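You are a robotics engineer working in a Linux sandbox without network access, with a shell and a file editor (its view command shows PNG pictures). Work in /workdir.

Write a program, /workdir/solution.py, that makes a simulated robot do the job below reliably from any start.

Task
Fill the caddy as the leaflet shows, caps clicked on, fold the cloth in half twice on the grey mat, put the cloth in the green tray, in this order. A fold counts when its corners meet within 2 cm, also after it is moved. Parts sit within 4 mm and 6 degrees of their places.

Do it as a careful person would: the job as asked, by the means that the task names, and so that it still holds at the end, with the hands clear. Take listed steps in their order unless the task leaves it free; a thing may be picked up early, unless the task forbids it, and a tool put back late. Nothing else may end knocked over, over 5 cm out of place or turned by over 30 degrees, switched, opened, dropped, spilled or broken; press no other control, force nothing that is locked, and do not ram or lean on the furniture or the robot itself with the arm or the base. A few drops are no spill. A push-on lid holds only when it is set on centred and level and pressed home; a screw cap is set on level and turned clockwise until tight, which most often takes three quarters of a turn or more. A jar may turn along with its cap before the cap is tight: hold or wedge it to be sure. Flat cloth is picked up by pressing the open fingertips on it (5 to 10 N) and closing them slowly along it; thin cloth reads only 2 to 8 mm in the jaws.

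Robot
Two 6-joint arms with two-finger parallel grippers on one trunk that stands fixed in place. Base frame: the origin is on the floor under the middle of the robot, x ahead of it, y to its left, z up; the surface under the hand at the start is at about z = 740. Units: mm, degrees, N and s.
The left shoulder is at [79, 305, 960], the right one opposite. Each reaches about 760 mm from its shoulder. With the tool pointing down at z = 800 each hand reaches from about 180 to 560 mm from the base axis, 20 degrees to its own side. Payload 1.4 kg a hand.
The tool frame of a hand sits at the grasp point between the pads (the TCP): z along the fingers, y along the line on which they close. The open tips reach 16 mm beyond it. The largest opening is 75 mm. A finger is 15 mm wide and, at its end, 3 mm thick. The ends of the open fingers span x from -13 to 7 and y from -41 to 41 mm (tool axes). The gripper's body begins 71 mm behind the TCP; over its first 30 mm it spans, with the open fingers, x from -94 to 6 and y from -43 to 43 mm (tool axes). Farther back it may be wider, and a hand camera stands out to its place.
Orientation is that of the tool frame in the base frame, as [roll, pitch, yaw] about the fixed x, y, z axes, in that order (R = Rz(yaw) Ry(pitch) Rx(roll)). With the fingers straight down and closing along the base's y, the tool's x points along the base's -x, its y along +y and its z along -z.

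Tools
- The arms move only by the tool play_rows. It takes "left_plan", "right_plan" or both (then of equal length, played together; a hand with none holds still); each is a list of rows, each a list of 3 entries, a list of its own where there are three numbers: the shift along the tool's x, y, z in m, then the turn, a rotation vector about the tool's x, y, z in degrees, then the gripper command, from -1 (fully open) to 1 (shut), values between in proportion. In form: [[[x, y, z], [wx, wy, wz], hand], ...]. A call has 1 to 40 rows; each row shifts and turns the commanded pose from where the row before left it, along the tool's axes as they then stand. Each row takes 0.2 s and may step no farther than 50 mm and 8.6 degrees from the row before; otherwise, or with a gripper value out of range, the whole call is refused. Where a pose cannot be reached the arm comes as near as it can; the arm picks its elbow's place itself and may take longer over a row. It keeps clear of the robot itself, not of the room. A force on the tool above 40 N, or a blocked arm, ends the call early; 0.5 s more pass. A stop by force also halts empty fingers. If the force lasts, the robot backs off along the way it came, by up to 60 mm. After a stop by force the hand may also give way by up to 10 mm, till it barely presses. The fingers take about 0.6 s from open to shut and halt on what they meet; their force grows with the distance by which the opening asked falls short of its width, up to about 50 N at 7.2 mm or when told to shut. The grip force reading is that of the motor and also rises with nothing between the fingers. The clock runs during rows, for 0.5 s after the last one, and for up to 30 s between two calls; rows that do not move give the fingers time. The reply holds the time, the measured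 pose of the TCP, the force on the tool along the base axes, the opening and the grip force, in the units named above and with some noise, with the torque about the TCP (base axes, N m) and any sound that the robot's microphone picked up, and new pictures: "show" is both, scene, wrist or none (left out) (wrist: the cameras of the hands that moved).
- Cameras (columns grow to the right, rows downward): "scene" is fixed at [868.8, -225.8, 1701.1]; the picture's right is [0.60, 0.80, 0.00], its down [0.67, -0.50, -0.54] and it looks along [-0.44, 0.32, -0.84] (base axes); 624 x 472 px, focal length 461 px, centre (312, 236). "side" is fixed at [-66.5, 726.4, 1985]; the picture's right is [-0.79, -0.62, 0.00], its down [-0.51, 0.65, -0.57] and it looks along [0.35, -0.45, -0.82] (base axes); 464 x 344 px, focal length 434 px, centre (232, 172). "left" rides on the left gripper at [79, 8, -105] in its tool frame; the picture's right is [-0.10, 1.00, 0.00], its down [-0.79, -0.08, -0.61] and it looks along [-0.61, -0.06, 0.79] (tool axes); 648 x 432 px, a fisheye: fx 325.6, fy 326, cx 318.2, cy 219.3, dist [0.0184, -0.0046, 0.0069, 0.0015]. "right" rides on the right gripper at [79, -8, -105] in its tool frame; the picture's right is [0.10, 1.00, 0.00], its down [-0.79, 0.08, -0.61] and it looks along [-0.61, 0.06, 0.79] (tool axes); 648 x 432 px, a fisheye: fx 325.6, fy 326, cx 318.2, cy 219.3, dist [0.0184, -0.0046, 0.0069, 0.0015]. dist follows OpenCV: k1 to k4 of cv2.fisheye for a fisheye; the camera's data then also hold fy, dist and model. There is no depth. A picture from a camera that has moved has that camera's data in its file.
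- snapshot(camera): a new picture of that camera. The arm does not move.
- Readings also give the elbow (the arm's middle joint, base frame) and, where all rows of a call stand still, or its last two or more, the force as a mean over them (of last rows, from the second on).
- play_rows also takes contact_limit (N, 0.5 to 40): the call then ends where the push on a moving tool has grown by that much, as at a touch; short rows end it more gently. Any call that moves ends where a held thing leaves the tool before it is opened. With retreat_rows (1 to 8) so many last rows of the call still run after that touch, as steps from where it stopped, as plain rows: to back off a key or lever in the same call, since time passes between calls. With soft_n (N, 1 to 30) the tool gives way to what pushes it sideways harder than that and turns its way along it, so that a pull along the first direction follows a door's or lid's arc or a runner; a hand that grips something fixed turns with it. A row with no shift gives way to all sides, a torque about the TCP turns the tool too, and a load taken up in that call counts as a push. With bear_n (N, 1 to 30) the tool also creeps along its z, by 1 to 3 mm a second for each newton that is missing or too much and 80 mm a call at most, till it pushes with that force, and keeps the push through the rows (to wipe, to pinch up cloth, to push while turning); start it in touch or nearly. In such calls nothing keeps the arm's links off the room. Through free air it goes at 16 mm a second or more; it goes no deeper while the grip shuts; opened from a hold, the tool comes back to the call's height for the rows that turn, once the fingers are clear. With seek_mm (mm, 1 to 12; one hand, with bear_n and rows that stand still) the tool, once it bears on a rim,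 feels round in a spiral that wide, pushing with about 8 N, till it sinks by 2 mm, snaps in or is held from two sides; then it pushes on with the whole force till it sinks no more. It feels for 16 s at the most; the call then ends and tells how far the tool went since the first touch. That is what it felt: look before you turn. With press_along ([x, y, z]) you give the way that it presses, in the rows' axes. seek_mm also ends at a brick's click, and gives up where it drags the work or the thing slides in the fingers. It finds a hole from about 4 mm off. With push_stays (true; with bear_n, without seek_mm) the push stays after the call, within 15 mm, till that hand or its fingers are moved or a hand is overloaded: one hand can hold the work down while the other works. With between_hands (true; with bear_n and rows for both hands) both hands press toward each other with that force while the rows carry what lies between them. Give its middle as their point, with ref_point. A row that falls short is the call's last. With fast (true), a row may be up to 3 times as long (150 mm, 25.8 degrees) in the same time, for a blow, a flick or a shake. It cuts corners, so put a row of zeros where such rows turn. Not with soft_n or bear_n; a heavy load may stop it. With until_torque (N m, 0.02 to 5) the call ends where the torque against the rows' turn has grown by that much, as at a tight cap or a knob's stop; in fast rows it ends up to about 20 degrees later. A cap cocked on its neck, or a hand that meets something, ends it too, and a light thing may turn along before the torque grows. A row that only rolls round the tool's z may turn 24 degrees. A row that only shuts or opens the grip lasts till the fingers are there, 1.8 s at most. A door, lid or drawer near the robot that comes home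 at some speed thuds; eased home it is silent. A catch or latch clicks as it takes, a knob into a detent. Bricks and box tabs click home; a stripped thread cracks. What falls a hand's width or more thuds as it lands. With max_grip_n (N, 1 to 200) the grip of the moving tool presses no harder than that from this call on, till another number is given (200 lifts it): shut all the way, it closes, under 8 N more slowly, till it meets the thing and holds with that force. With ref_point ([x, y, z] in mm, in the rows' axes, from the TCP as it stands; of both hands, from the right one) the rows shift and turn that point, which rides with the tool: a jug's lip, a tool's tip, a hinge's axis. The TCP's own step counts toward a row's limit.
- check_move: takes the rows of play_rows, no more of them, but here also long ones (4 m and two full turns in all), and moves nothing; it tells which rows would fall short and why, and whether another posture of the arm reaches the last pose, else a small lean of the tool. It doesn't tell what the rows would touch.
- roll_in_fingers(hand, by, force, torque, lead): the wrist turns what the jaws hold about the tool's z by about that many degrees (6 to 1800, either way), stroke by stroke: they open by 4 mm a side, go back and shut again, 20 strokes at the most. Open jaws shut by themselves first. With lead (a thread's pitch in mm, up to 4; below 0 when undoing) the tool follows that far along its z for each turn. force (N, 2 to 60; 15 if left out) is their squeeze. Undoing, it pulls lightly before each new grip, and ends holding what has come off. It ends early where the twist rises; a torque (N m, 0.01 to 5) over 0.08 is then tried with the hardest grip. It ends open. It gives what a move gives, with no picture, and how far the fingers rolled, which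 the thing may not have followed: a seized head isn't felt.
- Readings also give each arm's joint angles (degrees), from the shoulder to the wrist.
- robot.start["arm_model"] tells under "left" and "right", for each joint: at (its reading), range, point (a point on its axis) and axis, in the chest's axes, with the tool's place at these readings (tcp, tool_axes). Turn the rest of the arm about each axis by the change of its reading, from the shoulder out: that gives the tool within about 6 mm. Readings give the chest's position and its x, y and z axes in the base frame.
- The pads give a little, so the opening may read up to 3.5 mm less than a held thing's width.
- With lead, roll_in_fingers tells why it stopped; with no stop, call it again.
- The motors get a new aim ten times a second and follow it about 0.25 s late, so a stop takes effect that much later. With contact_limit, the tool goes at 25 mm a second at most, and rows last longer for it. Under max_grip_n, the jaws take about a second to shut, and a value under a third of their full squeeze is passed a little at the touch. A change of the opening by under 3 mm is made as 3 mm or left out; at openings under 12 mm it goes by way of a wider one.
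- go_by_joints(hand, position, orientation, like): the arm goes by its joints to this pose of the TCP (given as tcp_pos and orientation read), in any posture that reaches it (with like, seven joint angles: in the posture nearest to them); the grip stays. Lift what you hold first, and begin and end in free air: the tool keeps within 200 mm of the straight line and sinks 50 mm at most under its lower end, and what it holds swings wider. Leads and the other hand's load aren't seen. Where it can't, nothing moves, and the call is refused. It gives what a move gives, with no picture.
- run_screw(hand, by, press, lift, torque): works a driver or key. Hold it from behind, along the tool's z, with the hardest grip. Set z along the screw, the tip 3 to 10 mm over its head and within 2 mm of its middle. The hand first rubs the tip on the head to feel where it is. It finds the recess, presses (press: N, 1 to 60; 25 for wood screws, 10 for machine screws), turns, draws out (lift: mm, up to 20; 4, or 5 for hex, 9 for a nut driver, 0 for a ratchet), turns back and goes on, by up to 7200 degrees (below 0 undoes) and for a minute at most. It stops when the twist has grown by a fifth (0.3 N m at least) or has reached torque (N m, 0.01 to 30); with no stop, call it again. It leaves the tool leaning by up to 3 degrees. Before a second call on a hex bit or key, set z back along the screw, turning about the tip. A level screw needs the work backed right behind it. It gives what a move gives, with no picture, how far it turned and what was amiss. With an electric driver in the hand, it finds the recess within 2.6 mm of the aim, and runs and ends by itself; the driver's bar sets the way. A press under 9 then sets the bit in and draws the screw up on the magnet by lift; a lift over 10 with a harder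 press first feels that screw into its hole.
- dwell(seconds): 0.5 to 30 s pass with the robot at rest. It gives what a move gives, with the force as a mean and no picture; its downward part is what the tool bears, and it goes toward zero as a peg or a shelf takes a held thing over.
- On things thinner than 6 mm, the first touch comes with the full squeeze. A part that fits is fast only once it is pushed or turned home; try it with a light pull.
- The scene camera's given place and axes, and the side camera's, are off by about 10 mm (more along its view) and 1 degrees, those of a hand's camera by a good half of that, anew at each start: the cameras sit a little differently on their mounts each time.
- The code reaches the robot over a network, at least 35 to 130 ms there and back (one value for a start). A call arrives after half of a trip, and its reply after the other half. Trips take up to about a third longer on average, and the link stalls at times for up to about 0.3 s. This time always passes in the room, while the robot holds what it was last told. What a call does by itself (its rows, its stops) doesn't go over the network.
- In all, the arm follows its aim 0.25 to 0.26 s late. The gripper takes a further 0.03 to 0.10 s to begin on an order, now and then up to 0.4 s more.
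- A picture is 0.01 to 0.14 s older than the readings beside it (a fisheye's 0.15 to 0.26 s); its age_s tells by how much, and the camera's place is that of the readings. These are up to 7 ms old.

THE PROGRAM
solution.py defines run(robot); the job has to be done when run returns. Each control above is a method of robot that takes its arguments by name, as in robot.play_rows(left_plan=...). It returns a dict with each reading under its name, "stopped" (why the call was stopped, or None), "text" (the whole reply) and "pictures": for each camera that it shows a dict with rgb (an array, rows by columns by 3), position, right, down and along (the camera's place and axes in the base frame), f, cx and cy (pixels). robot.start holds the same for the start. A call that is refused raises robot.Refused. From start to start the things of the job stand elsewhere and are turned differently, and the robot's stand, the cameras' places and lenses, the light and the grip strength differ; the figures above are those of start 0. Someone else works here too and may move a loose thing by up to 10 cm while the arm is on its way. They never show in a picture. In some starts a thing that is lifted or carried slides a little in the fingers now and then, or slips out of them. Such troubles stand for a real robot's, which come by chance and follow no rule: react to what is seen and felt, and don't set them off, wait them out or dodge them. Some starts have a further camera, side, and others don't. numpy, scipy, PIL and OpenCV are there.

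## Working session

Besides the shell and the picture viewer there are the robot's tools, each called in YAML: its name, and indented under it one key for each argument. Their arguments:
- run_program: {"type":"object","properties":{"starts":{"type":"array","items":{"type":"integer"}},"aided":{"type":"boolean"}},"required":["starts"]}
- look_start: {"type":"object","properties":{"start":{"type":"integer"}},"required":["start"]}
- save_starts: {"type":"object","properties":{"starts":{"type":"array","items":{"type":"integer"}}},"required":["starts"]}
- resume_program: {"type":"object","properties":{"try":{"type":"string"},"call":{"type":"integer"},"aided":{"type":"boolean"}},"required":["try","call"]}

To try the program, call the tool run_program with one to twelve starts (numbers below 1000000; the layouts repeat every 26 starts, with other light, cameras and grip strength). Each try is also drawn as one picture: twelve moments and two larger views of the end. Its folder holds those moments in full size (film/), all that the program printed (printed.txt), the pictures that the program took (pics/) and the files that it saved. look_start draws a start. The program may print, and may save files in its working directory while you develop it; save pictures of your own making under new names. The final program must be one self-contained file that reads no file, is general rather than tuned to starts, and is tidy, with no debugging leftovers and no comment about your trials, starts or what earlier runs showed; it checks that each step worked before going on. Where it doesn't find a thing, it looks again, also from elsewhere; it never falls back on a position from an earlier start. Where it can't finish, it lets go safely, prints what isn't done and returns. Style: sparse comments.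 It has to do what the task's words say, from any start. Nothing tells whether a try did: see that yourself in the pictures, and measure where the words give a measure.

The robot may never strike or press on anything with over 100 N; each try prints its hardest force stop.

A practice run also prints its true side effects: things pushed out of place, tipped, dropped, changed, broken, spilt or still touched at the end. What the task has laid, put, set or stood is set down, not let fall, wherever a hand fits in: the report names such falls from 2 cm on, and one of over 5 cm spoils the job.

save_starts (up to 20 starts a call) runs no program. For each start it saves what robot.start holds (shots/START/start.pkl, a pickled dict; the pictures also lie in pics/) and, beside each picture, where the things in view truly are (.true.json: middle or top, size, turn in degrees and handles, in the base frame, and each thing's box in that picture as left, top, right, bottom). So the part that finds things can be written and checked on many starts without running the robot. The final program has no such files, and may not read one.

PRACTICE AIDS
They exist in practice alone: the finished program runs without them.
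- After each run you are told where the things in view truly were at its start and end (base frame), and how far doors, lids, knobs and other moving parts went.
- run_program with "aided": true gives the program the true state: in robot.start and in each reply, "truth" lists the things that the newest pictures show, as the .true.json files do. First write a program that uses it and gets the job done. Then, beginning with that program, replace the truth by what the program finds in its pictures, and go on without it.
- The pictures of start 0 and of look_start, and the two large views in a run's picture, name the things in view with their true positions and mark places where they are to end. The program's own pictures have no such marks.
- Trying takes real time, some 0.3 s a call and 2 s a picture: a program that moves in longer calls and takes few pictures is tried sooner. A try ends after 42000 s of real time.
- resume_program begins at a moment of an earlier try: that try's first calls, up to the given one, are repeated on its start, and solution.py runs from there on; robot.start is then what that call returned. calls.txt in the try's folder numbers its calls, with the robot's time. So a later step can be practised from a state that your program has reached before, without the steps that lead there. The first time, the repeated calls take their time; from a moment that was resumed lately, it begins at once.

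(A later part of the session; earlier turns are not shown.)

```bash
cd /workdir && cat > t194.py <<'E'
from t193 import *
b=load(glob.glob('/workdir/runs/218_start402/ck_*_survey_*')[0])
b.caddy.pose=flat(*(b.caddy.pose.p+[74,31,0]),-8); t=time.time()
print([(x.name,round(b.taking(x))) for x in b.sequence()], b.taking(b.caddy))
s=b.better_stands(b.caddy.pose); print(s and (s.places.p-b.caddy.pose.p,s.costs),time.time()-t)
E
python3 t194.py; cat > t195.py <<'E'
from t193 import *
part=int(sys.argv[1]); rng=np.random.default_rng(part); out=[]
for L,d in sorted(latest().items())[part::2]:
    f=glob.glob(d+'/ck_*_survey_*')[0]; b=load(f); thing=b.caddy; home=thing.pose; n=0
    if not all(t.pose for t in b.sequence()): print(L,'incomplete'); continue
    for _ in range(200):
        thing.pose=home.shifted(rng.uniform(50,100)*heading(rng.uniform(0,360))); balls=carry_balls(thing.pose,thing.shape.balls)
        e=carry_balls(b.mat.inv(),balls)
        if gap(b.fixtures[1:]+b.scenery([thing]),balls)<10 or e[:,0].min()<-225 or e[:,1].min()<185: continue
        c={t.name:b.taking(t) for t in b.sequence() if norm(t.middle()-thing.pose.p)<260}
        seq=b.sequence()
        for t in (seq[0],seq[4],seq[8],seq[9]):
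            with b.foreseen(seq[:seq.index(t)]):
                b.fixtures=b.fixtures[:len(load(f).fixtures)]
                h=HOLDS[t.shape]; c['seat '+t.name]=min(min((b.leaves(a,t,b.seat(t),h).cost.min(1)+h.cost).min() for a in b.arms[:1]),100)
        out.append((L,f,thing.pose.p,thing.pose.R,c)); n+=1
        if max(c.values())>=38: print(L,'caddy',thing.pose.p[:2].round(),(thing.pose.p-home.p)[:2].round(),round(bearing(b.caddy.pose.R[:,0])),{k:round(v) for k,v in c.items() if v>=38},flush=True)
        if n==4: break
    pickle.dump(out,open('mcc%d.pkl'%part,'wb'))
print(len(out))
E
(timeout 480 python3 t195.py 0 > tmp/mc0.txt 2>&1 & timeout 480 python3 t195.py 1 > tmp/mc1.txt 2>&1; wait); cat tmp/mc0.txt tmp/mc1.txt | cut -c1-160
```

```text
[('green marker', 5), ('red marker', 5), ('blue marker', 6), ('black marker', 5), ('green cap', 100), ('red cap', 7), ('blue cap', 6), ('black cap', 6), ('eraser', 4), ('bottle', 4)] 3.624338624338624
None 20.58664894104004
2 caddy [660. 285.] [ 56. -23.] 115 {'seat eraser': 100}
2 caddy [659. 310.] [55.  2.] 115 {'seat eraser': 100}
2 caddy [647. 386.] [43. 78.] 115 {'seat eraser': 100}
4 caddy [645. 398.] [44. 40.] 132 {'seat eraser': 100}
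4 caddy [656. 386.] [54. 28.] 132 {'seat eraser': 100}
6 caddy [574. 319.] [ 58. -10.] 90 {'seat eraser': 100}
6 caddy [573. 304.] [ 57. -25.] 90 {'seat eraser': 100}
6 caddy [573. 334.] [57.  5.] 90 {'seat eraser': 100}
6 caddy [527. 271.] [ 11. -59.] 90 {'seat eraser': 100}
12 caddy [608. 398.] [49. 30.] -6 {'green cap': 100}
12 caddy [651. 376.] [91.  8.] -6 {'green cap': 100}
12 caddy [611. 364.] [52. -4.] -6 {'green cap': 100}
14 caddy [513. 249.] [ 25. -59.] -86 {'eraser': 100}
18 caddy [724. 238.] [ 47. -27.] 2 {'seat bottle': 100}
44
1 caddy [724. 118.] [ 54. -18.] -168 {'seat black marker': 100, 'seat black cap': 100}
1 caddy [727. 125.] [ 57. -11.] -168 {'seat black marker': 100, 'seat black cap': 100}
1 caddy [722. 165.] [52. 29.] -168 {'seat black marker': 100, 'seat black cap': 100}
1 caddy [730.  65.] [ 60. -71.] -168 {'seat black marker': 100, 'seat black cap': 100}
9 caddy [583. 274.] [ 24. -46.] 62 {'seat eraser': 100}
9 caddy [585. 267.] [ 26. -53.] 62 {'seat eraser': 100}
9 caddy [586. 273.] [ 27. -47.] 62 {'seat eraser': 100}
42
```

```bash
cd /workdir && wc -l src/*.py && cat src/k_caddy.py
```

```text
   110 src/a_kin.py
   109 src/b_shapes.py
   153 src/c_arm.py
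   190 src/d_view.py
   156 src/e_calib.py
   239 src/f_things.py
   152 src/g_motion.py
   109 src/h_survey.py
   198 src/i_plan.py
   341 src/j_hands.py
   165 src/k_caddy.py
   233 src/l_pinch.py
   423 src/m_cloth.py
    39 src/n_run.py
  2617 total
class Filler(Hands):
    """Fills the caddy: markers, then caps, then eraser and bottle."""

    def sequence(self):
        far = lambda thing: -norm((self.caddy.pose * Pose(HOLES[thing.colour])).p - SHOULDER['left'])
        return sorted(self.markers, key=far) + sorted(self.caps, key=far) + [self.eraser, self.bottle]

    @contextmanager
    def foreseen(self, things):
        """The table as it will be when these things are in their seats; their present places count as taken."""
        poses, fixtures = [thing.pose for thing in things], self.fixtures
        self.fixtures = fixtures + [solid for thing in things for solid in thing.solids()]
        for thing in things:
            thing.pose = self.seat(thing).poses()[0]
        try:
            yield
        finally:
            self.fixtures = fixtures
            for thing, pose in zip(things, poses):
                thing.pose = pose

    def taking(self, thing):
        return min([(options.cost[:, 0] + options.holds.cost).min() for options in self.takes(thing)] + [HOPELESS])

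    def seating(self, thing):
        with self.foreseen(self.markers + self.caps):
            holds = HOLDS[thing.shape]
            return min((self.leaves(self.left, thing, self.seat(thing), holds).cost.min(1) + holds.cost).min(), HOPELESS)

    def better_stands(self, home):
        """Better places for the empty caddy, close to its own, if it bars a thing or a seat; otherwise None."""
        tests = [(self.taking, thing) for thing in self.sequence() if thing.pose] + [(self.seating, self.eraser)]
        tests = [(test, thing) for test, thing in tests if test(thing) > 38]
        if not tests:
            return None
        solids, stand = self.fixtures[1:] + self.scenery([self.caddy]), self.caddy.pose
        present, better = sum(test(thing) for test, thing in tests), []
        for shift, yaw in product([0 * UP] + [30 * heading(way) for way in range(0, 360, 60)], (0, -20, 20)):
            self.caddy.pose = home.shifted(shift) * flat(0, 0, 0, yaw)
            balls = carry_balls(self.caddy.pose, CADDY.balls)
            if gap(solids, balls) > 6 and (carry_balls(self.mat.inv(), balls)[:, 1] - balls[:, 3]).min() > MAT_HALF - 15:
                cost = norm(shift) / 8 + abs(yaw) / 5 + sum(test(thing) for test, thing in tests)
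                better += [(self.caddy.pose, cost)] * bool(cost < present - 10)
        self.caddy.pose = stand
        log('stand', [thing.name for _, thing in tests], round(present), np.array([cost for _, cost in better]))  # dev
        return Seat(None, [pose for pose, _ in better], 0, np.array([cost for _, cost in better])) if better else None

    def clearing_ahead(self, thing):
        """A place for a thing that the markers, once they stand, would bar; otherwise None."""
        now, sequence = self.taking(thing), self.sequence()
        with self.foreseen(sequence[:sequence.index(thing)]):
            return self.clearings(thing, self.seat(thing)) if self.taking(thing) > max(now + 4, 18) else None

    def spot(self, thing):
        view = self.find(thing)
        if thing.shape is CAP:
            self.face_cap(thing, view)

    def lose(self, arm):
        """Notes where a thing that has left the fingers is likely to be: in its seat, or on the table below."""
        thing, pose, arm.held = arm.held, arm.tool() * arm.hold, None
        thing.pose = flat(*pose.p[:2], TABLE, bearing(pose.R[:, 0]))
        seat = thing.shape in RESTS and self.seat(thing)
        if seat and norm((seat.poses().p[0] - pose.p)[:2]) < 15:
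            thing.pose, thing.base = seat.poses()[0], seat.base

    def rescue(self):
        """After a step that failed: lifts the hands clear, and puts down what they still hold."""
        for arm in self.arms:
            for attempt in range(3):
                with suppress(Stuck):
                    thing = arm.held
                    if thing:
                        self.grip(arm, 0, 2)
                    if thing and arm.opening < 9:
                        self.lose(arm)
                    if arm.tool().p[2] < TABLE + 190:
                        with suppress(Stuck):
                            self.glide(arm, arm.tool().shifted(40 * UP), 10)
                    if arm.held:
                        self.put(arm, self.clearings(thing, self.seat(thing) if thing.shape in RESTS else None))
                    break

    def bring(self, thing, where):
        """Moves a thing that is in the way to the place that a function names, if it names one."""
        for attempt in range(3):
            try:
                if not (thing.pose and where()):
                    return
                log('BRING', thing.name, self.robot.n)  # dev
                self.spot(thing)
                seat = where()
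                stance = seat and self.choose(thing, self.takes(thing), seat)[1]
                if stance:
                    self.take(thing, stance)
                    self.put(stance.arm, seat)
                    self.find(thing)
                return
            except Stuck as trouble:
                log('   STUCK', trouble, self.robot.n)  # dev
                self.rescue()

    def sits(self, thing, view):
        """Tells whether a picture shows a thing in its seat; notes its pose if it has stuck at a slant."""
        seats, leaning = self.seat(thing).poses()[::6], thing.shape is ERASER
        seats = seats * flat(0, 0, 0, 180 * (thing.pose.R[:, 0] @ seats.R[0, :, 0] < 0))
        tilt, spread = lambda pose: np.degrees(norm(pose.R[:2, 2])), [2, 2, 3, 7, 7, 3] if leaning else [3] * 6
        measure = lambda seat: fit(thing.shape, seat, [view], spread, (10, 6, 3, 2), self.blockers(thing, view), about=thing.middle())
        pose, score = max(map(measure, seats), key=lambda found: found[1] + .03 * (tilt(found[0]) > 12))
        miss = (pose * Pose(thing.shape.middle)).p - (seats[0] * Pose(thing.shape.middle)).p
        self.note('seated? %s tilt %.1f' % (miss, tilt(pose)), thing, pose, score)  # dev
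        if leaning and score > .8:
            thing.pose = pose
        near = norm(miss[:2]) < 6.5 and -6 < miss[2] < 0 if thing.shape is CAP else norm(miss - 2.5 * (thing.shape is not MARKER) * UP) < 4.8
        return score > (.8 if leaning else .45) and tilt(pose) < 4.5 + 3 * leaning and near

    def seated(self, thing):
        views = []
        for _ in range(3):
            views.append(self.gaze(thing.middle(), 190., [thing], UP, unlike=views))
            self.crop(views[-1], thing.middle(), 'check')  # dev
            if not self.refit(self.caddy, views[-1], least=.4, hidden_counts=True):
                self.find(self.caddy)
            elif self.sits(thing, views[-1]):
                return True
        return False

    def place(self, thing):
        for attempt in range(9):
            log(thing.name, attempt, self.robot.n)  # dev
            try:
                if thing.clicked or thing.base and self.seated(thing):
                    return
                if any(arm.held for arm in self.arms):
                    raise Stuck('a hand is not free')
                self.spot(thing)
                goal = self.seat(thing)
                stance, seat = self.plan(thing, goal)
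                log('   take', self.desc(stance), 'cost %.0f' % self.plan_cost, seat is goal)  # dev
                self.take(thing, stance)
                self.put(stance.arm, seat)
            except Stuck as trouble:
                log('   STUCK', trouble, self.robot.n)  # dev
                thing.failures += 1 + 2 * isinstance(trouble, Lost)
                self.rescue()
                if thing.failures > 5:
                    break
        raise Stuck(f'the {thing.name} is not in its place')

    def make_room(self):
        """Sees to it that all things stay within reach while the caddy fills; twice, as one may be moved meanwhile."""
        for thing in [thing for thing in self.sequence() if not thing.pose]:
            with suppress(Stuck):
                self.find(thing)
        self.find(self.caddy)
        for home in [self.caddy.pose] * 2:
            self.bring(self.caddy, lambda: self.better_stands(home))
            for thing in self.caps + [self.eraser, self.bottle]:
                self.bring(thing, lambda: self.clearing_ahead(thing))

    def fill(self):
        self.make_room()
        for thing in self.sequence() + [self.eraser]:
            self.place(thing)
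            self.mark(thing.name)  # dev
```

```bash
cd /workdir && cat t193.py; echo ------; cat t194.py; echo -----; cat t195.py; echo ----; cat var.sh; cat ed.py
```

```text
import sys,glob,os,pickle,time
os.environ['OMP_NUM_THREADS']='1'; os.environ['OPENBLAS_NUM_THREADS']='1'
os.chdir('/workdir/tmp'); sys.path.insert(0,'/workdir')
from solution import *
class R: n=0; truth={}
def load(f):
    b=Job.__new__(Job); b.__dict__.update(undump(f,R())); return b
def latest():
    D={}
    for d in sorted(glob.glob('/workdir/runs/*_start*')):
        if int(d.split('/')[3][:3])>=175 and glob.glob(d+'/ck_*_fill_*') and glob.glob(d+'/ck_*_survey_*'): D[int(d.split('start')[1].split('_')[0])%26]=d
    return D
if __name__=='__main__':
  part=int(sys.argv[1]); rng=np.random.default_rng(part); out=[]
  for L,d in sorted(latest().items())[part::2]:
    F=sorted(glob.glob(d+'/ck_*'),key=lambda f:int(f.split('ck_')[1].split('_')[0]))
    for f in F[4:10]:
        b=load(f); thing=[t for t in b.sequence() if not t.base]
        if not thing: continue
        thing=thing[0]; home=thing.pose; n=0
        for _ in range(40):
            thing.pose=home.shifted(rng.uniform(50,100)*heading(rng.uniform(0,360))); balls=carry_balls(thing.pose,thing.shape.balls)
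            e=carry_balls(b.mat.inv(),balls)
            if gap(b.fixtures[1:]+b.scenery([thing]),balls)<10 or e[:,0].min()<-225 or e[:,1].min()<165 or e[:,1].max()>560: continue
            c=b.taking(thing); out.append((L,f,thing.name,thing.pose.p,thing.pose.R,c)); n+=1
            if c>=60: print(L,thing.name,thing.middle().round(),'caddy',b.caddy.pose.p[:2].round(),round(bearing(b.caddy.pose.R[:,0])),round(c),flush=True)
            if n==3: break
    pickle.dump(out,open('mc%d.pkl'%part,'wb'))
  print(len(out),sum(o[-1]>=100 for o in out))
------
from t193 import *
b=load(glob.glob('/workdir/runs/218_start402/ck_*_survey_*')[0])
b.caddy.pose=flat(*(b.caddy.pose.p+[74,31,0]),-8); t=time.time()
print([(x.name,round(b.taking(x))) for x in b.sequence()], b.taking(b.caddy))
s=b.better_stands(b.caddy.pose); print(s and (s.places.p-b.caddy.pose.p,s.costs),time.time()-t)
-----
from t193 import *
part=int(sys.argv[1]); rng=np.random.default_rng(part); out=[]
for L,d in sorted(latest().items())[part::2]:
    f=glob.glob(d+'/ck_*_survey_*')[0]; b=load(f); thing=b.caddy; home=thing.pose; n=0
    if not all(t.pose for t in b.sequence()): print(L,'incomplete'); continue
    for _ in range(200):
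        thing.pose=home.shifted(rng.uniform(50,100)*heading(rng.uniform(0,360))); balls=carry_balls(thing.pose,thing.shape.balls)
        e=carry_balls(b.mat.inv(),balls)
        if gap(b.fixtures[1:]+b.scenery([thing]),balls)<10 or e[:,0].min()<-225 or e[:,1].min()<185: continue
        c={t.name:b.taking(t) for t in b.sequence() if norm(t.middle()-thing.pose.p)<260}
        seq=b.sequence()
        for t in (seq[0],seq[4],seq[8],seq[9]):
            with b.foreseen(seq[:seq.index(t)]):
                b.fixtures=b.fixtures[:len(load(f).fixtures)]
                h=HOLDS[t.shape]; c['seat '+t.name]=min(min((b.leaves(a,t,b.seat(t),h).cost.min(1)+h.cost).min() for a in b.arms[:1]),100)
        out.append((L,f,thing.pose.p,thing.pose.R,c)); n+=1
        if max(c.values())>=38: print(L,'caddy',thing.pose.p[:2].round(),(thing.pose.p-home.p)[:2].round(),round(bearing(b.caddy.pose.R[:,0])),{k:round(v) for k,v in c.items() if v>=38},flush=True)
        if n==4: break
    pickle.dump(out,open('mcc%d.pkl'%part,'wb'))
print(len(out))
----
#!/bin/bash
# var.sh FROM 'variants' builds...
echo "$1" > tmp/from; echo "$2" > tmp/variants; rm -rf tmp/lock; mkdir tmp/lock; shift 2; python3 build.py "$@"
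def sub(f,a,b):
    f='/workdir/'+f;s=open(f).read();assert s.count(a)==1,(f,a,s.count(a));open(f,'w').write(s.replace(a,b))
def block(f,start,end,new):
    f='/workdir/'+f;s=open(f).read();i=s.index(start);j=s.index(end,i) if end else len(s);open(f,'w').write(s[:i]+new+s[j:])
```

```bash
cd /workdir && cat src/i_plan.py; cat src/n_run.py
```

```text
PAD = np.array([.75, 0, 9])
HOPELESS = 100.
SPINS = Pose(np.zeros(3), rot(2, np.arange(0, 360, 10)))
HALF_TURNS = Pose(np.zeros(3), rot(2, np.array([0, 180])))
CORNERS = np.array([[-5.5, 0, 16, 0], [7, 0, 16, 0], [-62, 0, -38, 0], [-88, 0, -49, 0], [79, 0, -105, 18]])


def stack(poses):
    return Pose([pose.p for pose in poses], [pose.R for pose in poses])


class Holds:
    """Poses of a thing in the tool's frame, with the width between the jaws and how poor each hold is."""

    def __init__(self, pose, width, cost):
        self.pose, self.width, self.cost = pose, np.array(width, float), np.array(cost, float)

    def __getitem__(self, index):
        return Holds(self.pose[index], self.width[index], self.cost[index])

    def across(self):
        return np.abs(self.pose.R[..., 1, 2]) < .5


def holds_on(shape, stations, ends=(), rolls=(0,), swings=range(0, 360, 6)):
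    """Holds across a thing at stations (x, y, z, width, cost), and by its two ends."""
    rows = [(*station, depth, roll, swing) for station in stations for depth in (7, 10, 13) for roll in rolls for swing in swings]
    rows += [(*station, depth, 90, swing) for station in ends for depth in (9, 13) for swing in (0, 3, 7)]
    rows = np.array(rows, float)
    width, cost, depth, roll, swing = rows[:, 3:].T
    R = rot(1, swing) @ rot(0, roll)
    pose = Pose(PAD + np.outer(depth - PAD[2], UP) - (R @ rows[:, :3, None])[..., 0], R)
    body = hand_balls('left', OPEN)
    free = gap(shape.solids, carry_balls(pose.inv(), body[body[:, 3] > 0])) > 8
    return Holds(pose, width, cost + np.interp(depth, [7, 10, 13], [0, 1, 5]))[free]


HOLDS = {MARKER: holds_on(MARKER, [(0, 0, 46, 18, 1), (0, 0, 60, 18, 0), (0, 0, 96, 17.3, 2), (0, 0, 105, 14, 4)]),
         CAP: holds_on(CAP, [(0, 0, 11, 20, 2), (0, 0, 20, 20, 0), (0, 0, 29, 20, .5)], [(0, 0, 20, 39.5, 1)]),
         BOTTLE: holds_on(BOTTLE, [(0, 0, 48, 36.5, 0), (0, 0, 66, 36.5, 0), (0, 0, 95, 22, 9)], swings=range(180, 360, 6)),
         ERASER: holds_on(ERASER, [(x, 0, 22, 44.5, abs(x) / 20) for x in (-45, -30, -15, 0, 15, 30, 45)]),
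         CADDY: holds_on(CADDY, [(x, 30, 36, 40, abs(x) / 20) for x in (-44, 0, 44)], rolls=(0, 180))}
RESTS = {MARKER: [lying(-64, 0, 9, 0)], CAP: [lying(-20, 0, 10, 0)] * 2 + [Pose()], BOTTLE: [Pose()] * 2 + [lying(-58, 0, 19, 0)],
         ERASER: [Pose()]}
SKEWS = {CAP: [(yaw, 0) for yaw in (-15, 15, -28, 28)], MARKER: [(-12, 0), (12, 0)], BOTTLE: [], CADDY: [(0, -10), (0, 10), (0, -18), (0, 18)],
         ERASER: [(yaw, lean) for yaw in (0, -15, 15) for lean in (0, -10, 10, -18, 18)][1:]}


class Seat:
    """Where a thing belongs: poses relative to a base, how poor each is, and how deep the thing is sunk."""

    def __init__(self, base, places, depth, costs=0.):
        self.base, self.places, self.depth, self.costs = base, stack(places), depth, costs

    def frame(self):
        return self.base.pose if self.base else Pose()

    def poses(self):
        return self.frame() * self.places

    def mouth(self):
        return self.poses().p[0, 2] + self.depth


class Stance:
    """Where a hand takes or leaves a thing, and the way by which the empty hand comes or goes."""

    def __init__(self, arm, holds, opening, tool, way):
        self.arm, self.hold, self.width, self.opening, self.tool, self.way = arm, holds.pose, float(holds.width), opening, tool, way


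class Options:
    """The costs of an arm having a thing at each of some poses, for each of some holds.

    A skew (yaw, lean) sets the jaws at a slant; they straighten the thing as they close."""

    def __init__(self, arm, shape, poses, holds, solids, spare, lift, skew=(0, 0)):
        self.arm, self.holds, self.skew = arm, holds, np.hypot(*skew)
        self.spare = spare + self.skew / 2
        twins = {ERASER: HALF_TURNS, CADDY: HALF_TURNS[:1]}.get(shape, SPINS)
        pads = (poses[:, None] * twins[None] * (holds.pose.inv() * Pose(PAD))[:, None, None])[...]
        slant = rot(2, skew[0]) @ turn(skew[1] * poses.R[:, :, 0])
        self.tools = Pose(pads.p - .2 * abs(skew[1]) * UP, slant[:, None] @ pads.R) * Pose(-PAD)
        low = carry_balls(self.tools, CORNERS)
        index = np.nonzero((self.tools.R[..., 2, 2] < .1) & ((low[..., 2] - low[..., 3]).min(-1) > TABLE - 2))
        cost, tools = np.full(self.tools.R.shape[:3], np.inf), self.tools[index]
        balls = carry_balls(poses, shape.balls)
        above = (balls[..., 2] + balls[..., 3]).max(-1)[index[1]] - tools.p[:, 2]
        rise = UP - tools.R[..., 1] * tools.R[:, 2:, 1]
        ways = np.where(above[:, None] < 25, (above[:, None] + 42) * unit(rise), (50 + 35 * tools.R[:, 2:, 2] ** 2) * -tools.R[..., 2])
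        reach = np.min([arm.slack(arm.joints(tools.shifted(shift))) for shift in (0, lift * UP, ways)], 0)
        clear = np.where(reach > 1.5, 14., -1)
        for shift in (0 * ways, ways / 2, 0 * ways + lift * UP, ways, ways / 4, 0 * ways + lift / 2 * UP):
            for width in np.unique(holds.width):
                left = np.nonzero((clear > 1.5) & (holds.width[index[0]] == width))[0]
                for part in np.array_split(left, len(left) // 1500 + 1):
                    balls = arm.balls(np.nan_to_num(arm.joints(tools[part].shifted(shift[part]))), width + self.spare)
                    balls[..., 3] += 4 * (balls[..., 3] > 0)
                    clear[part] = np.minimum(clear[part], gap(solids, balls, 14.))
        if self.skew:
            room = lambda poses: gap(solids[2:], carry_balls(poses, shape.balls), 1.)
            clear[room(tools * holds.pose[index[0]]) < 2 * min(room(poses).min(), -1)] = -1
        cost[index] = np.where(clear > 1.5, 30 / np.maximum(clear, 1) + 40 / (np.clip(reach, 0, 25) + 2), np.inf)
        self.ways = np.zeros(cost.shape + (3,))
        self.ways[index] = ways
        self.cost, self.spin = cost.min(2) + self.skew / 2, cost.argmin(2)

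    def stance(self, hold, pose):
        index = hold, pose, self.spin[hold, pose]
        return Stance(self.arm, self.holds[hold], self.holds.width[hold] + self.spare, self.tools[index], self.ways[index])


class Planner(Survey):
    """Chooses how to take hold of things and where to put them down."""

    def surroundings(self, arm, skip):
        """What a hand must keep off at close quarters; the fingertips may graze the table."""
        return [box(-2000, 2000, -2000, 2000, 0, TABLE - 4), box(-MAT_HALF, MAT_HALF, -MAT_HALF, MAT_HALF, -50, -4).at(self.mat)
                ] + self.obstacles(arm, skip)[1:]

    def options(self, arm, thing, poses, holds, spare=13, lift=35, skew=(0, 0)):
        return Options(arm, thing.shape, poses, holds, self.surroundings(arm, [thing]), spare, lift, skew)

    def takes(self, thing):
        """Ways to take a thing where it is; slanted ones only where square ones are poor."""
        holds, poses, spare = HOLDS[thing.shape], stack([thing.pose]), 7 if thing.base else 13
        found = [self.options(arm, thing, poses, holds, spare) for arm in self.arms]
        if min((options.cost[:, 0] + holds.cost).min() for options in found) > 15:
            found += [self.options(arm, thing, poses, holds, spare, skew=skew) for arm in self.arms for skew in SKEWS[thing.shape]]
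        return [options for options in found if np.isfinite(options.cost).any()]

    def leaves(self, arm, thing, seat, holds):
        options = self.options(arm, thing, seat.poses(), holds, 5, max(seat.depth + 10, 30))
        options.cost = np.where(holds.across()[:, None] | (seat.base is None), options.cost + seat.costs, np.inf)
        return options

    def clearings(self, thing, seat):
        """Places on the bare table to put a thing down, with the cost of bringing it to its seat from there."""
        draw = lambda low, high: self.chance.uniform(low, high, 1500)
        rests = RESTS[thing.shape]
        kinds = np.arange(1500) % len(rests)
        poses = self.mat * Pose(np.c_[draw(-190, 120), draw(MAT_HALF + 25, 490), draw(-2, -2)], rot(2, draw(0, 360))) * stack(rests)[kinds]
        balls = carry_balls(poses, thing.shape.balls)
        edge = carry_balls(self.mat.inv() * poses, thing.shape.balls)
        room = gap(self.fixtures[1:] + self.scenery([thing]), balls, 40.)
        room[((edge[..., 1] - edge[..., 3]).min(1) < MAT_HALF + 8) | (edge[..., 0].min(1) < -200)] = 0
        best = np.concatenate([np.argsort(-room * (kinds == k), kind='stable')[:36 // len(rests)] for k in range(len(rests))])
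        poses, onward, holds = poses[best], np.full(36, np.inf), HOLDS[thing.shape]
        for arm in self.arms:
            cost = self.leaves(arm, thing, seat, holds).cost.min(1) + holds.cost + 6 * (arm is self.right)
            few = self.some(cost)
            onward = np.r_[[onward], self.options(arm, thing, poses, holds[few]).cost + cost[few, None]].min(0)
        toppled = (thing.shape is BOTTLE) * (1 - poses.R[:, 2, 2])
        return Seat(None, list(poses), 0, np.where(room[best] > 10, onward + 50 * toppled, np.inf))

    def some(self, cost, count=50):
        return np.argsort(cost + self.chance.uniform(0, 5, len(cost)))[:min(np.isfinite(cost).sum(), count)]

    def choose(self, thing, takes, seat):
        """The cost and stance of the best take from which the thing can go straight to the seat."""
        best, holds = (np.inf, None), HOLDS[thing.shape]
        jams = thing.shape is ERASER and seat.base is not None
        for arm in self.arms:
            mine = [options for options in takes if options.arm is arm]
            if mine:
                first = np.array([options.cost[:, 0] + jams * options.skew for options in mine]) + holds.cost + 6 * (arm is self.right)
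                first += self.chance.uniform(0, 8 * thing.failures, first.shape)
                few = self.some(first.min(0), 50 if len(seat.places.p) > 30 else 400)
                cost = first.min(0)[few] + self.leaves(arm, thing, seat, holds[few]).cost.min(1)
                if cost.min() < best[0]:
                    hold = few[cost.argmin()]
                    best = cost.min(), mine[first[:, hold].argmin()].stance(hold, 0)
        return best

    def plan(self, thing, seat):
        """How to take a thing, and where to bring it: to its seat, or to where it can be taken better."""
        takes = self.takes(thing)
        cost, stance = self.choose(thing, takes, seat)
        if cost > 32 - 6 * thing.failures and takes and thing.shape in RESTS:
            clearing = self.clearings(thing, seat)
            detour = self.choose(thing, takes, clearing)
            if detour[0] < cost:
                (cost, stance), seat = detour, clearing
        self.plan_cost = cost  # dev
        if stance is None:
            raise Stuck(f'no hand can bring the {thing.name} to its place')
        return stance, seat

    def seat(self, thing):
        if thing.shape is MARKER:
            return Seat(self.caddy, [Pose(HOLES[thing.colour] - HOLE_DEPTH * UP)], HOLE_DEPTH)
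        if thing.shape is CAP:
            return Seat(self.markers[INKS.index(thing.colour)], [Pose(CAP_SEAT * UP)], MARKER_LENGTH - CAP_SEAT)
        if thing.shape is BOTTLE:
            return Seat(self.caddy, [Pose(RING)], DECK - FLOOR)
        leans, heights = np.array([(lean, height) for lean in (0, 6, 11, 16, 22) for height in (0, 4, 8)]).T
        return Seat(self.caddy, [Pose(POCKET + (height + 22 * np.sin(np.radians(lean))) * UP, rot(0, lean))
                                 for lean, height in zip(leans, heights)], DECK - FLOOR, leans / 6 + heights / 4)
class Job(Folder):
    def survey(self):
        self.calibrate()
        self.furnish()

    def clear_off(self):
        for arm in self.arms:
            with suppress(Stuck):
                self.park(arm)
        self.park(self.left)

    def give_up(self):
        """Sets down whatever the hands hold, and takes them away."""
        self.rescue()
        arms = [arm for arm in self.arms if not arm.held and HELD < arm.opening < 9]
        with suppress(Stuck):
            if arms:
                self.carry({arm: [arm.tool().shifted((MAT + 35 - self.tip(arm)[2]) * UP)] for arm in arms})
        for arm in arms:
            with suppress(Stuck):
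                self.grip(arm, 40)
                self.rise(arm)
        with suppress(Stuck):
            self.clear_off()


def run(robot):
    job = Job(robot)
    steps = {'finding the things': job.survey, 'filling the caddy': job.fill, 'the first fold': job.fold_once,
             'the second fold': job.fold_again, 'putting the cloth into the tray': job.stow}
    for k, step in enumerate(steps.values()):
        try:
            step()
            job.clear_off()
        except Stuck as trouble:
            job.give_up()
            print(f'Stopped, as {trouble}. Not done: ' + ', '.join(list(steps)[k:]))
            return
    print('Done')
```

```bash
cd /workdir && cat src/j_hands.py
```

```text
SIGHT = unit([-.3, 0, .95])
SQUEEZE = {MARKER: 30, CAP: 30, BOTTLE: 20, ERASER: 25, CADDY: 40}
TIPPED, SHY = 12., 3.3
END_FOR_END = Pose(CAP_LENGTH * UP, rot(1, 180))
ON_TABLE, IN_CADDY, UNMOVED = [6, 6, 1, .4, .4, 6], [1.5, 1.5, 1.5, 1.5, 1.5, 1], [.4, .4, .3, .2, .2, .3]
GRIPPED, SLID, TURNED, ASKEW = [1.5, .7, .6, .5, .8, .5], [3, .7, 3, 1, .5, 1], [4, .7, 2, 1, 5, 1], [5, 1, 5, 5, 5, 3]


class Hands(Planner):
    """Finds, takes and puts down rigid things."""

    def gaze(self, spot, distance=220., skip=(), along_=None, arms=None, near=None, unlike=()):
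        """A picture of a spot: from above, or at a slant along a given direction; and not like earlier views."""
        draw = lambda low, high: self.chance.uniform(low, high, 4000)
        for farthest, arm in product((1.7, 2.4), arms or self.arms):
            R = aim(draw(-130, 130), draw(-40, 65), draw(-40, 40))
            past_load = .55 * np.sign(draw(-1, 1))[:, None] if arm.held and near is None else 0
            rays, far = unit(R @ SIGHT + past_load * R[:, :, 1]), draw(farthest / 2, farthest)
            eyes = spot - (distance * far)[:, None] * rays
            q = arm.joints(Pose(eyes - R @ arm.mount.p, R))
            angle = 5 * (1 + rays[:, 2]) if along_ is None else 8 * np.abs(np.abs(rays @ along_) - .75)
            cost = (norm((q - arm.q) * EFFORT) / 70 if near is None else norm((q - near) * EFFORT) / 15) + 2 * far + angle
            cost += sum(8 * np.maximum(1 - norm(rays - unit(spot - view.pose.p)) / .7, 0) for view in unlike)
            good = np.nonzero((arm.slack(q) > 5) & (rays[:, 2] < -.45) & (q[:, 1] > -30))[0]
            good = good[np.argsort(cost[good])][:250]
            if len(good):
                if not self.other(arm).held:
                    self.park(self.other(arm))
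                balls = arm.balls(q[good], ANY_OPENING, arm.load())
                good = good[(gap(self.obstacles(arm), balls) > 22) & (gap(self.other(arm).solids(), balls, 50) > 40)]
                sights = spot - rays[good, None] * np.arange(25., 300, 5)[:, None]
                cost[good] += np.interp(gap(self.scenery(skip), np.dstack([sights, np.zeros(sights.shape[:2])])), [2, 8, 14, 16], [16, 4, 4, 0])
            if len(good):
                self.travel(arm, q[good[cost[good].argmin()]])
                if not arm.held:
                    arm.grip = -1.
                return self.look(arm)
        raise Stuck('no camera can be brought to look there')

    def blockers(self, thing, view):
        held = view.arm.held
        return self.scenery([thing]) + ([solid.at(view.tool * view.arm.hold) for solid in held.shape.solids] if held else [])

    def alike(self, thing):
        return [solid for other in self.markers + self.caps if other is not thing and other.colour == thing.colour for solid in other.solids()]

    def refit(self, thing, view, reaches=(14, 8, 4, 2), least=.5, hidden_counts=False):
        """Corrects the pose of a thing from a picture; tells whether it was seen there."""
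        measure = lambda spread, reaches: fit(thing.shape, thing.pose, [view], spread, reaches, self.blockers(thing, view), about=thing.middle())
        pose, score = measure(IN_CADDY if thing.base else ON_TABLE, reaches)
        if thing is self.caddy and 0 <= score < .7:
            unmoved, doubt = measure(UNMOVED, (3, 2))
            log('   unmoved? %.2f / %.2f' % (doubt, score), pose.p - thing.pose.p)  # dev
            if doubt > score - .15:
                pose, score = unmoved, max(score, doubt)
        self.note('refit', thing, pose, score)  # dev
        if thing.base and thing.shape is MARKER and norm((pose * Pose(MARKER.middle)).p[:2] - thing.middle()[:2]) > 4.3:
            return False
        if score > least:
            self.shift(thing, pose)
        return score > least or hidden_counts and score < 0

    def inspect(self, thing, unlike=()):
        return self.gaze(thing.middle(), 200., [thing], thing.pose.R[:, 2] if thing.shape is CAP else None, unlike=unlike)

    def find(self, thing):
        """Looks at a thing where it was last seen; failing that, ever wider around."""
        views, last = [], thing.pose and thing.middle()
        for _ in range(3 * bool(thing.pose)):
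            views.append(self.inspect(thing, views))
            if self.refit(thing, views[-1], least=.6):
                return views[-1]
            self.locate(thing, views)
        sweeps = [(self.left, self.on_mat(0, 330), 8, 200), (self.left, self.on_mat(0, 100), 8, 200), (self.right, self.on_mat(0, -250), 8, 200)]
        for sweep in [(view.arm, last, 5, 90) for view in views[:1]] + sweeps[::-1 if thing is self.tray else 1]:
            if self.locate(thing, self.tour(*sweep)) and self.refit(thing, view := self.inspect(thing)):
                return view
        raise Lost(f'the {thing.name} was not found')

    def facing(self, cap, view):
        """Above zero where the cap's pose starts at its open end, which looks dark."""
        eye = cap.pose.inv().carry(view.pose.p[None])[0]
        end = CAP_LENGTH * (eye[2] > CAP_LENGTH / 2)
        level = lambda points: sample(view.colour, view.pixels(cap.pose.carry(np.array(points, float)))).max(1) + .005
        centre = np.percentile(level(np.concatenate([circle(0, 0, end, radius, 8) for radius in (1.5, 3.5, 5.5)])), 15)
        ring, side = np.median(level(circle(0, 0, end, 8.8))), np.median(level([[*(10 * unit(eye[:2])), z] for z in range(8, 33, 6)]))
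        log('   cap end %.2f ring %.2f side %.2f' % (centre, ring, side)); self.crop(view, cap.middle(), 'end')  # dev
        plain = np.clip(abs(unit(eye - end * UP)[2]) * 4 - 1, 0, 1)
        return plain * np.clip(np.log(centre / np.sqrt(ring * side) / .53), -.7, .7) * (1 if end else -1)

    def face_cap(self, cap, view):
        views, vote = [view], self.facing(cap, view)
        while abs(vote) < .3 and len(views) < 3:
            views.append(self.inspect(cap, views))
            vote += self.facing(cap, views[-1]) if self.refit(cap, views[-1]) else 0
        if vote < 0:
            cap.pose = cap.pose * END_FOR_END

    def relax(self, arm):
        self.play({arm: np.linspace(arm.order, arm.q, 4)[1:]})
        arm.lead[:] = 0

    def take(self, thing, stance):
        arm, planned = stance.arm, thing.pose
        self.park(self.other(arm))
        self.grip(arm, stance.opening, 1)
        self.travel(arm, arm.joints(stance.tool.shifted(stance.way)))
        view = self.look(arm)
        self.crop(view, thing.middle(), 'pre')  # dev
        if not self.refit(thing, view, hidden_counts=True) or norm((thing.pose * planned.inv() * stance.tool).p - stance.tool.p) > 8:
            raise Stuck(f'the {thing.name} has moved')
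        tool, way = thing.pose * planned.inv() * stance.tool, unit(stance.way)
        tool = Pose(tool.p, rot(2, bearing((tool.R @ stance.tool.R.T)[:, 0])) @ stance.tool.R)
        self.glide(arm, tool.shifted(22 * way))
        self.settle(arm, (tool * Pose(PAD)).p + 22 * way, PAD, 1.5)
        self.glide(arm, tool, 8)
        self.settle(arm, (tool * Pose(PAD)).p, PAD, 1., 2)
        if norm((arm.tool() * Pose(PAD)).p - (tool * Pose(PAD)).p) > 6:
            self.relax(arm)
            self.withdraw(arm, stance.way)
            raise Stuck(f'the fingers met something beside the {thing.name}')
        self.grip(arm, 0, 1, max_grip_n=SQUEEZE[thing.shape])
        arm.held, arm.hold, arm.grasp, thing.base = thing, stance.hold, stance.hold, None
        log('   gripped', arm.opening, 'of', stance.width, 'miss', (tool.inv() * arm.tool()).p)  # dev
        if not -5 < arm.opening - stance.width < .4 * (stance.opening - stance.width):
            self.let_go(arm, stance.opening)
            self.withdraw(arm, stance.way)
            raise Stuck(f'the {thing.name} was missed')
        self.glide(arm, arm.tool().shifted(35 * UP), 10)

    def slides(self, arm):
        """Poses into which the held thing may have turned and slid, each with the spread for its fit."""
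        axis, heavy = arm.grasp.R[:, 0 if arm.held.shape is ERASER else 2], arm.held.shape is BOTTLE
        return [(Pose(PAD, rot(1, swing)) * arm.grasp.shifted(length * axis - PAD), SLID if heavy and not swing else TURNED)
                for swing in (0, -12, 12, -25, 25) for length in (range(-35, 36, 7) if heavy else range(-14, 15, 7))]

    def check_hold(self, arm, view):
        """Measures how the thing lies in the fingers, where it may have slid or turned."""
        thing = arm.held
        if arm.opening < 9:
            raise Slipped(thing.name)
        faith = .4 if thing.shape is BOTTLE else 1.

        def measure(start, spread):
            spread, reaches = (ASKEW, (20, 12, 8, 5, 3, 2)) if thing.shape is ERASER else (spread, (8, 5, 3, 2))
            hold, score = fit(thing.shape, start, [view], spread, reaches, frame=view.tool, about=PAD, alike=self.alike(thing))
            change = norm((hold * arm.grasp.inv() * Pose(PAD)).p - PAD) / 80 + norm(turn_of(hold.R @ arm.grasp.R.T)) / 100
            return hold, score, score - faith * change - .03 * (spread is TURNED)

        hold, score, _ = measure(arm.grasp, GRIPPED)
        if thing.shape is ERASER and score < .9:
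            hold, score = max((hold, score), measure(arm.hold, GRIPPED)[:2], key=lambda found: found[1])
        if 0 <= score < 1 - .35 * faith:
            slid, better, _ = max((measure(*slide) for slide in self.slides(arm)), key=lambda found: found[2])
            if better > max(score + .15 * faith, .6):
                log('   slid %.2f -> %.2f' % (score, better), (slid * arm.grasp.inv() * Pose(PAD)).p - PAD, turn_of(slid.R @ arm.grasp.R.T))  # dev
                arm.grasp, hold, score = slid, slid, better
        log('   hold %.2f' % score, (hold * arm.grasp.inv() * Pose(PAD)).p - PAD, turn_of(hold.R @ arm.grasp.R.T), arm.opening)  # dev
        if score > .4:
            arm.hold = hold

    def let_go(self, arm, opening):
        self.grip(arm, opening, 3)
        arm.held.pose, arm.held = arm.tool() * arm.hold, None

    def roomy(self, arm, stance, base):
        """A generous opening for leaving a thing, as far as its neighbours allow."""
        q, solids = arm.joints(arm.tool().shifted(np.outer([0, .25, .5, .75, 1], stance.way))), self.surroundings(arm, [base])
        openings = stance.opening + np.arange(1, 14, 3)
        room = np.array([gap(solids, arm.balls(np.nan_to_num(q), opening), 5.).min() for opening in openings])
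        return openings[room >= room[0]].max()

    def withdraw(self, arm, way):
        """Takes the empty hand away; near the limits of its joints it may turn a little."""
        goal = arm.tool().shifted(way)
        if arm.slack(arm.line(goal, 12)).min() >= -1:
            return self.glide(arm, goal, 12)
        for _ in range(5):
            self.nudge(arm, way / 5, PAD)

    def align(self, arm, base, target, within):
        """Brings the held thing to a pose that is given relative to a base, watching both; fails if the base has gone."""
        for _ in range(5):
            view = self.look(arm)
            self.crop(view, (base.pose * target).p, 'put')  # dev
            self.check_hold(arm, view)
            if view.sees((base.pose * target).carry(np.array([[0, 0, -12.]])))[0] and not self.refit(base, view, (8, 4, 2), .35, True):
                return False
            now, goal = arm.tool() * arm.hold, base.pose * target
            miss, skew = goal.p - now.p, norm(turn_of(now.R.T @ goal.R))
            log('   miss', miss, 'skew %.1f' % skew)  # dev
            if skew > 7:
                return False
            if norm(miss[:2]) < 2 * within and abs(miss[2]) < 4 and skew < 2:
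                self.settle(arm, goal.p, arm.hold.p, within)
                break
            if skew > 1.5 or norm(miss) > 15:
                self.glide(arm, goal.shifted(2 * UP) * arm.hold.inv(), 10)
            self.settle(arm, goal.p, arm.hold.p, within)
        return True

    def slant(self, arm, entry):
        """The side to which a round thing can best be tipped over its hole, so that one edge of it dips in."""
        sides = rot(2, np.arange(0, 360, 30))[..., 0]
        tools = Pose(entry.p, turn(TIPPED * np.cross(UP, sides)) @ entry.R) * arm.hold.inv()
        q = np.array([arm.joints(tools.shifted(shift)) for shift in (14 * UP - 4 * sides, 3 * sides - 10 * UP)])
        room = gap(self.surroundings(arm, []), arm.balls(np.nan_to_num(q), arm.opening), 12.).min(0)
        return sides[np.argmax(np.minimum(room, 2 * arm.slack(q).min(0)) - 12 * tools.R[:, 2, 2] + self.chance.uniform(0, 1, len(sides)))]

    def entry(self, arm, seat, goal):
        """The pose from which the held thing is felt into its seat, and the side on which it then touches the wall."""
        shape, side, R = arm.held.shape, 0 * UP, goal.R
        if shape in (MARKER, BOTTLE):
            side = self.slant(arm, goal.shifted(seat.depth * UP))
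            R = turn(TIPPED * np.cross(UP, side)) @ R
        if shape is ERASER:
            side = -seat.frame().R[:, 1]
        pose = Pose(goal.p - SHY * side, R)
        return pose.shifted((seat.mouth() + 4.5 - shape.bottom(pose)) * UP), side

    def leaving(self, arm, seat):
        options = self.leaves(arm, arm.held, seat, Holds(stack([arm.hold]), [arm.opening + 1], [0]))
        log('   put cost %.0f' % options.cost.min(), self.desc(options.stance(0, options.cost.argmin())))  # dev
        return options.stance(0, options.cost.argmin()) if np.isfinite(options.cost.min()) else None

    def lower(self, arm, goal, height, leeway=10., shift=0.):
        """Brings the held thing upright to a height over its goal; sideways it stays where it is, within a leeway."""
        off = ((arm.tool() * arm.hold).p + shift - goal.p) * [1, 1, 0]
        self.glide(arm, goal.shifted(off * leeway / max(norm(off), leeway, .01) + height * UP) * arm.hold.inv(), 5, False)
        log('   lowered', (arm.tool() * arm.hold).p - goal.p)  # dev

    def set_down(self, arm, seat):
        """Puts the held thing on the table."""
        thing = arm.held
        self.check_hold(arm, self.look(arm))
        raised = (Seat(None, list(seat.poses().shifted(height * UP)), 0, seat.costs) for height in (0, 4, 9, 15))
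        stance = next(filter(None, (self.leaving(arm, seat) for seat in raised)), None)
        if not stance:
            raise Stuck(f'the {thing.name} cannot be put down as it is held')
        goal = stance.tool * arm.hold
        self.travel(arm, arm.joints(stance.tool.shifted(28 * UP)))
        self.settle(arm, goal.p + 24 * UP, arm.hold.p, 2, 2)
        self.lower(arm, goal, -2)
        self.relax(arm)
        self.let_go(arm, stance.opening + 1)
        thing.pose = goal.shifted((TABLE - thing.shape.bottom(goal)) * UP)
        self.withdraw(arm, stance.way)

    def enter(self, arm, seat, side, goal):
        """Feels the held thing into its seat; tells whether it went in."""
        shifts = [-8 * UP, 7 * side - 3 * UP, -5 * UP] if side.any() else [-14 * UP]
        across = np.cross(UP, side) if side.any() else arm.tool().R[:, 1]
        for k, shift in enumerate(shifts + [6 * across - UP, -12 * across - UP, 6 * across - 2 * UP]):
            self.push(arm, shift, arm.hold.p)
            stray = ((arm.tool() * arm.hold).p - goal.p + SHY * side) * [1, 1, 0]
            if k == 0 and side.any() and norm(stray) > 1.8:
                log('   stray', stray)  # dev
                self.push(arm, -stray - UP, arm.hold.p)
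            now = arm.tool() * arm.hold
            log('   dip', now.p - goal.p, '%.1f' % (seat.mouth() - arm.held.shape.bottom(now)))  # dev
            if k >= len(shifts) - 1 and arm.held.shape.bottom(now) < seat.mouth() - 5.5:
                break
        else:
            return False
        tipped = arm.held.shape in (MARKER, BOTTLE)
        if tipped:
            self.lower(arm, goal, max(now.p[2] - 4 - goal.p[2], 0), 2.5, -1.5 * side)
        if arm.held.shape is ERASER and k >= len(shifts):
            self.lower(arm, goal, now.p[2] + 1 - goal.p[2], 10, 6 * side)
        for leeway in (2.5 if tipped else 10, 0):
            self.lower(arm, goal, -1, leeway)
            if arm.held.shape is ERASER:
                self.push(arm, 3 * side, arm.hold.p)
                log('   wall', (arm.tool() * arm.hold).p - goal.p)  # dev
            if (arm.tool() * arm.hold).p[2] < goal.p[2] + 8:
                return True
        return False

    def insert(self, arm, seat):
        """Brings the held thing into a seat in the caddy and lets go of it there."""
        thing, base, sure, stance, misses = arm.held, seat.base, False, None, 0
        for _ in range(6):
            stance = self.leaving(arm, seat) or sure and stance
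            if not stance or misses > 1 + (thing.shape is not CAP):
                break
            goal = stance.tool * stance.hold
            entry, side = self.entry(arm, seat, goal)
            place, entry = base.pose.inv() * goal, base.pose.inv() * entry
            hover = lambda: arm.joints((base.pose * entry).shifted(5 * UP) * arm.hold.inv())
            if not sure:
                view = self.gaze([*goal.p[:2], seat.mouth()], 170., [base], arms=[arm], near=hover())
                self.crop(view, base.middle(), 'base')  # dev
                self.check_hold(arm, view)
                if not self.refit(base, view, least=.35 if thing.shape is ERASER else .5):
                    self.find(self.caddy)
                    continue
            if arm.slack(hover()) < 0:
                continue
            self.travel(arm, hover())
            sure, snaps = self.align(arm, base, entry, .8), self.snaps
            if sure and self.enter(arm, seat, side, base.pose * place):
                self.crop(self.look(arm), goal.p, 'seated')  # dev
                thing.clicked = thing.shape is CAP and self.press(arm, snaps)
                self.relax(arm)
                self.let_go(arm, self.roomy(arm, stance, base) if thing.clicked else stance.opening + 1)
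                log('   opened to', arm.opening)  # dev
                if base.base:
                    base.pose = self.seat(base).poses()[0]
                thing.pose, thing.base = base.pose * seat.places[0], base
                return self.withdraw(arm, stance.way)
            misses += sure
            self.relax(arm)
            self.lift(arm, seat.mouth() + 10)
        raise Stuck(f'the {thing.name} does not go in')

    def lift(self, arm, level):
        """Lifts the held thing straight up till it clears a level."""
        height = level - arm.held.shape.bottom(arm.tool() * arm.hold)
        if height > 1:
            self.nudge(arm, height * UP, arm.hold.p, int(height / 7) + 1)

    def put(self, arm, seat):
        (self.insert if seat.base else self.set_down)(arm, seat)

    def press(self, arm, snaps):
        """Presses the held cap home, ever harder; tells whether more than so many snaps have been heard."""
        with suppress(Halted):
            self.grip(arm, 0, 1, max_grip_n=200)
            for force in range(6, 34, 3):
                self.play({arm: np.linspace(arm.order, self.bearing_on(arm, -force * UP, arm.hold.p), 4)[1:]})
                log('   press', force, (arm.tool() * arm.hold).p, arm.force, self.snaps - snaps)  # dev
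                if self.snaps > snaps:
                    break
        return self.snaps > snaps

    def push(self, arm, shift, point, rows=3):
        """Adds a shift to what the strong joints are told, whatever holds the tool back."""
        change = np.r_[np.linalg.solve(arm.levers(point)[:, :3], shift), 0, 0, 0]
        lead = np.where(np.abs(change) > .025, np.sign(change), arm.lead)
        start, arm.lead = arm.order + STICTION * (lead - arm.lead), lead
        self.play({arm: start + np.outer(np.arange(1, rows + 1) / rows, change)})
```

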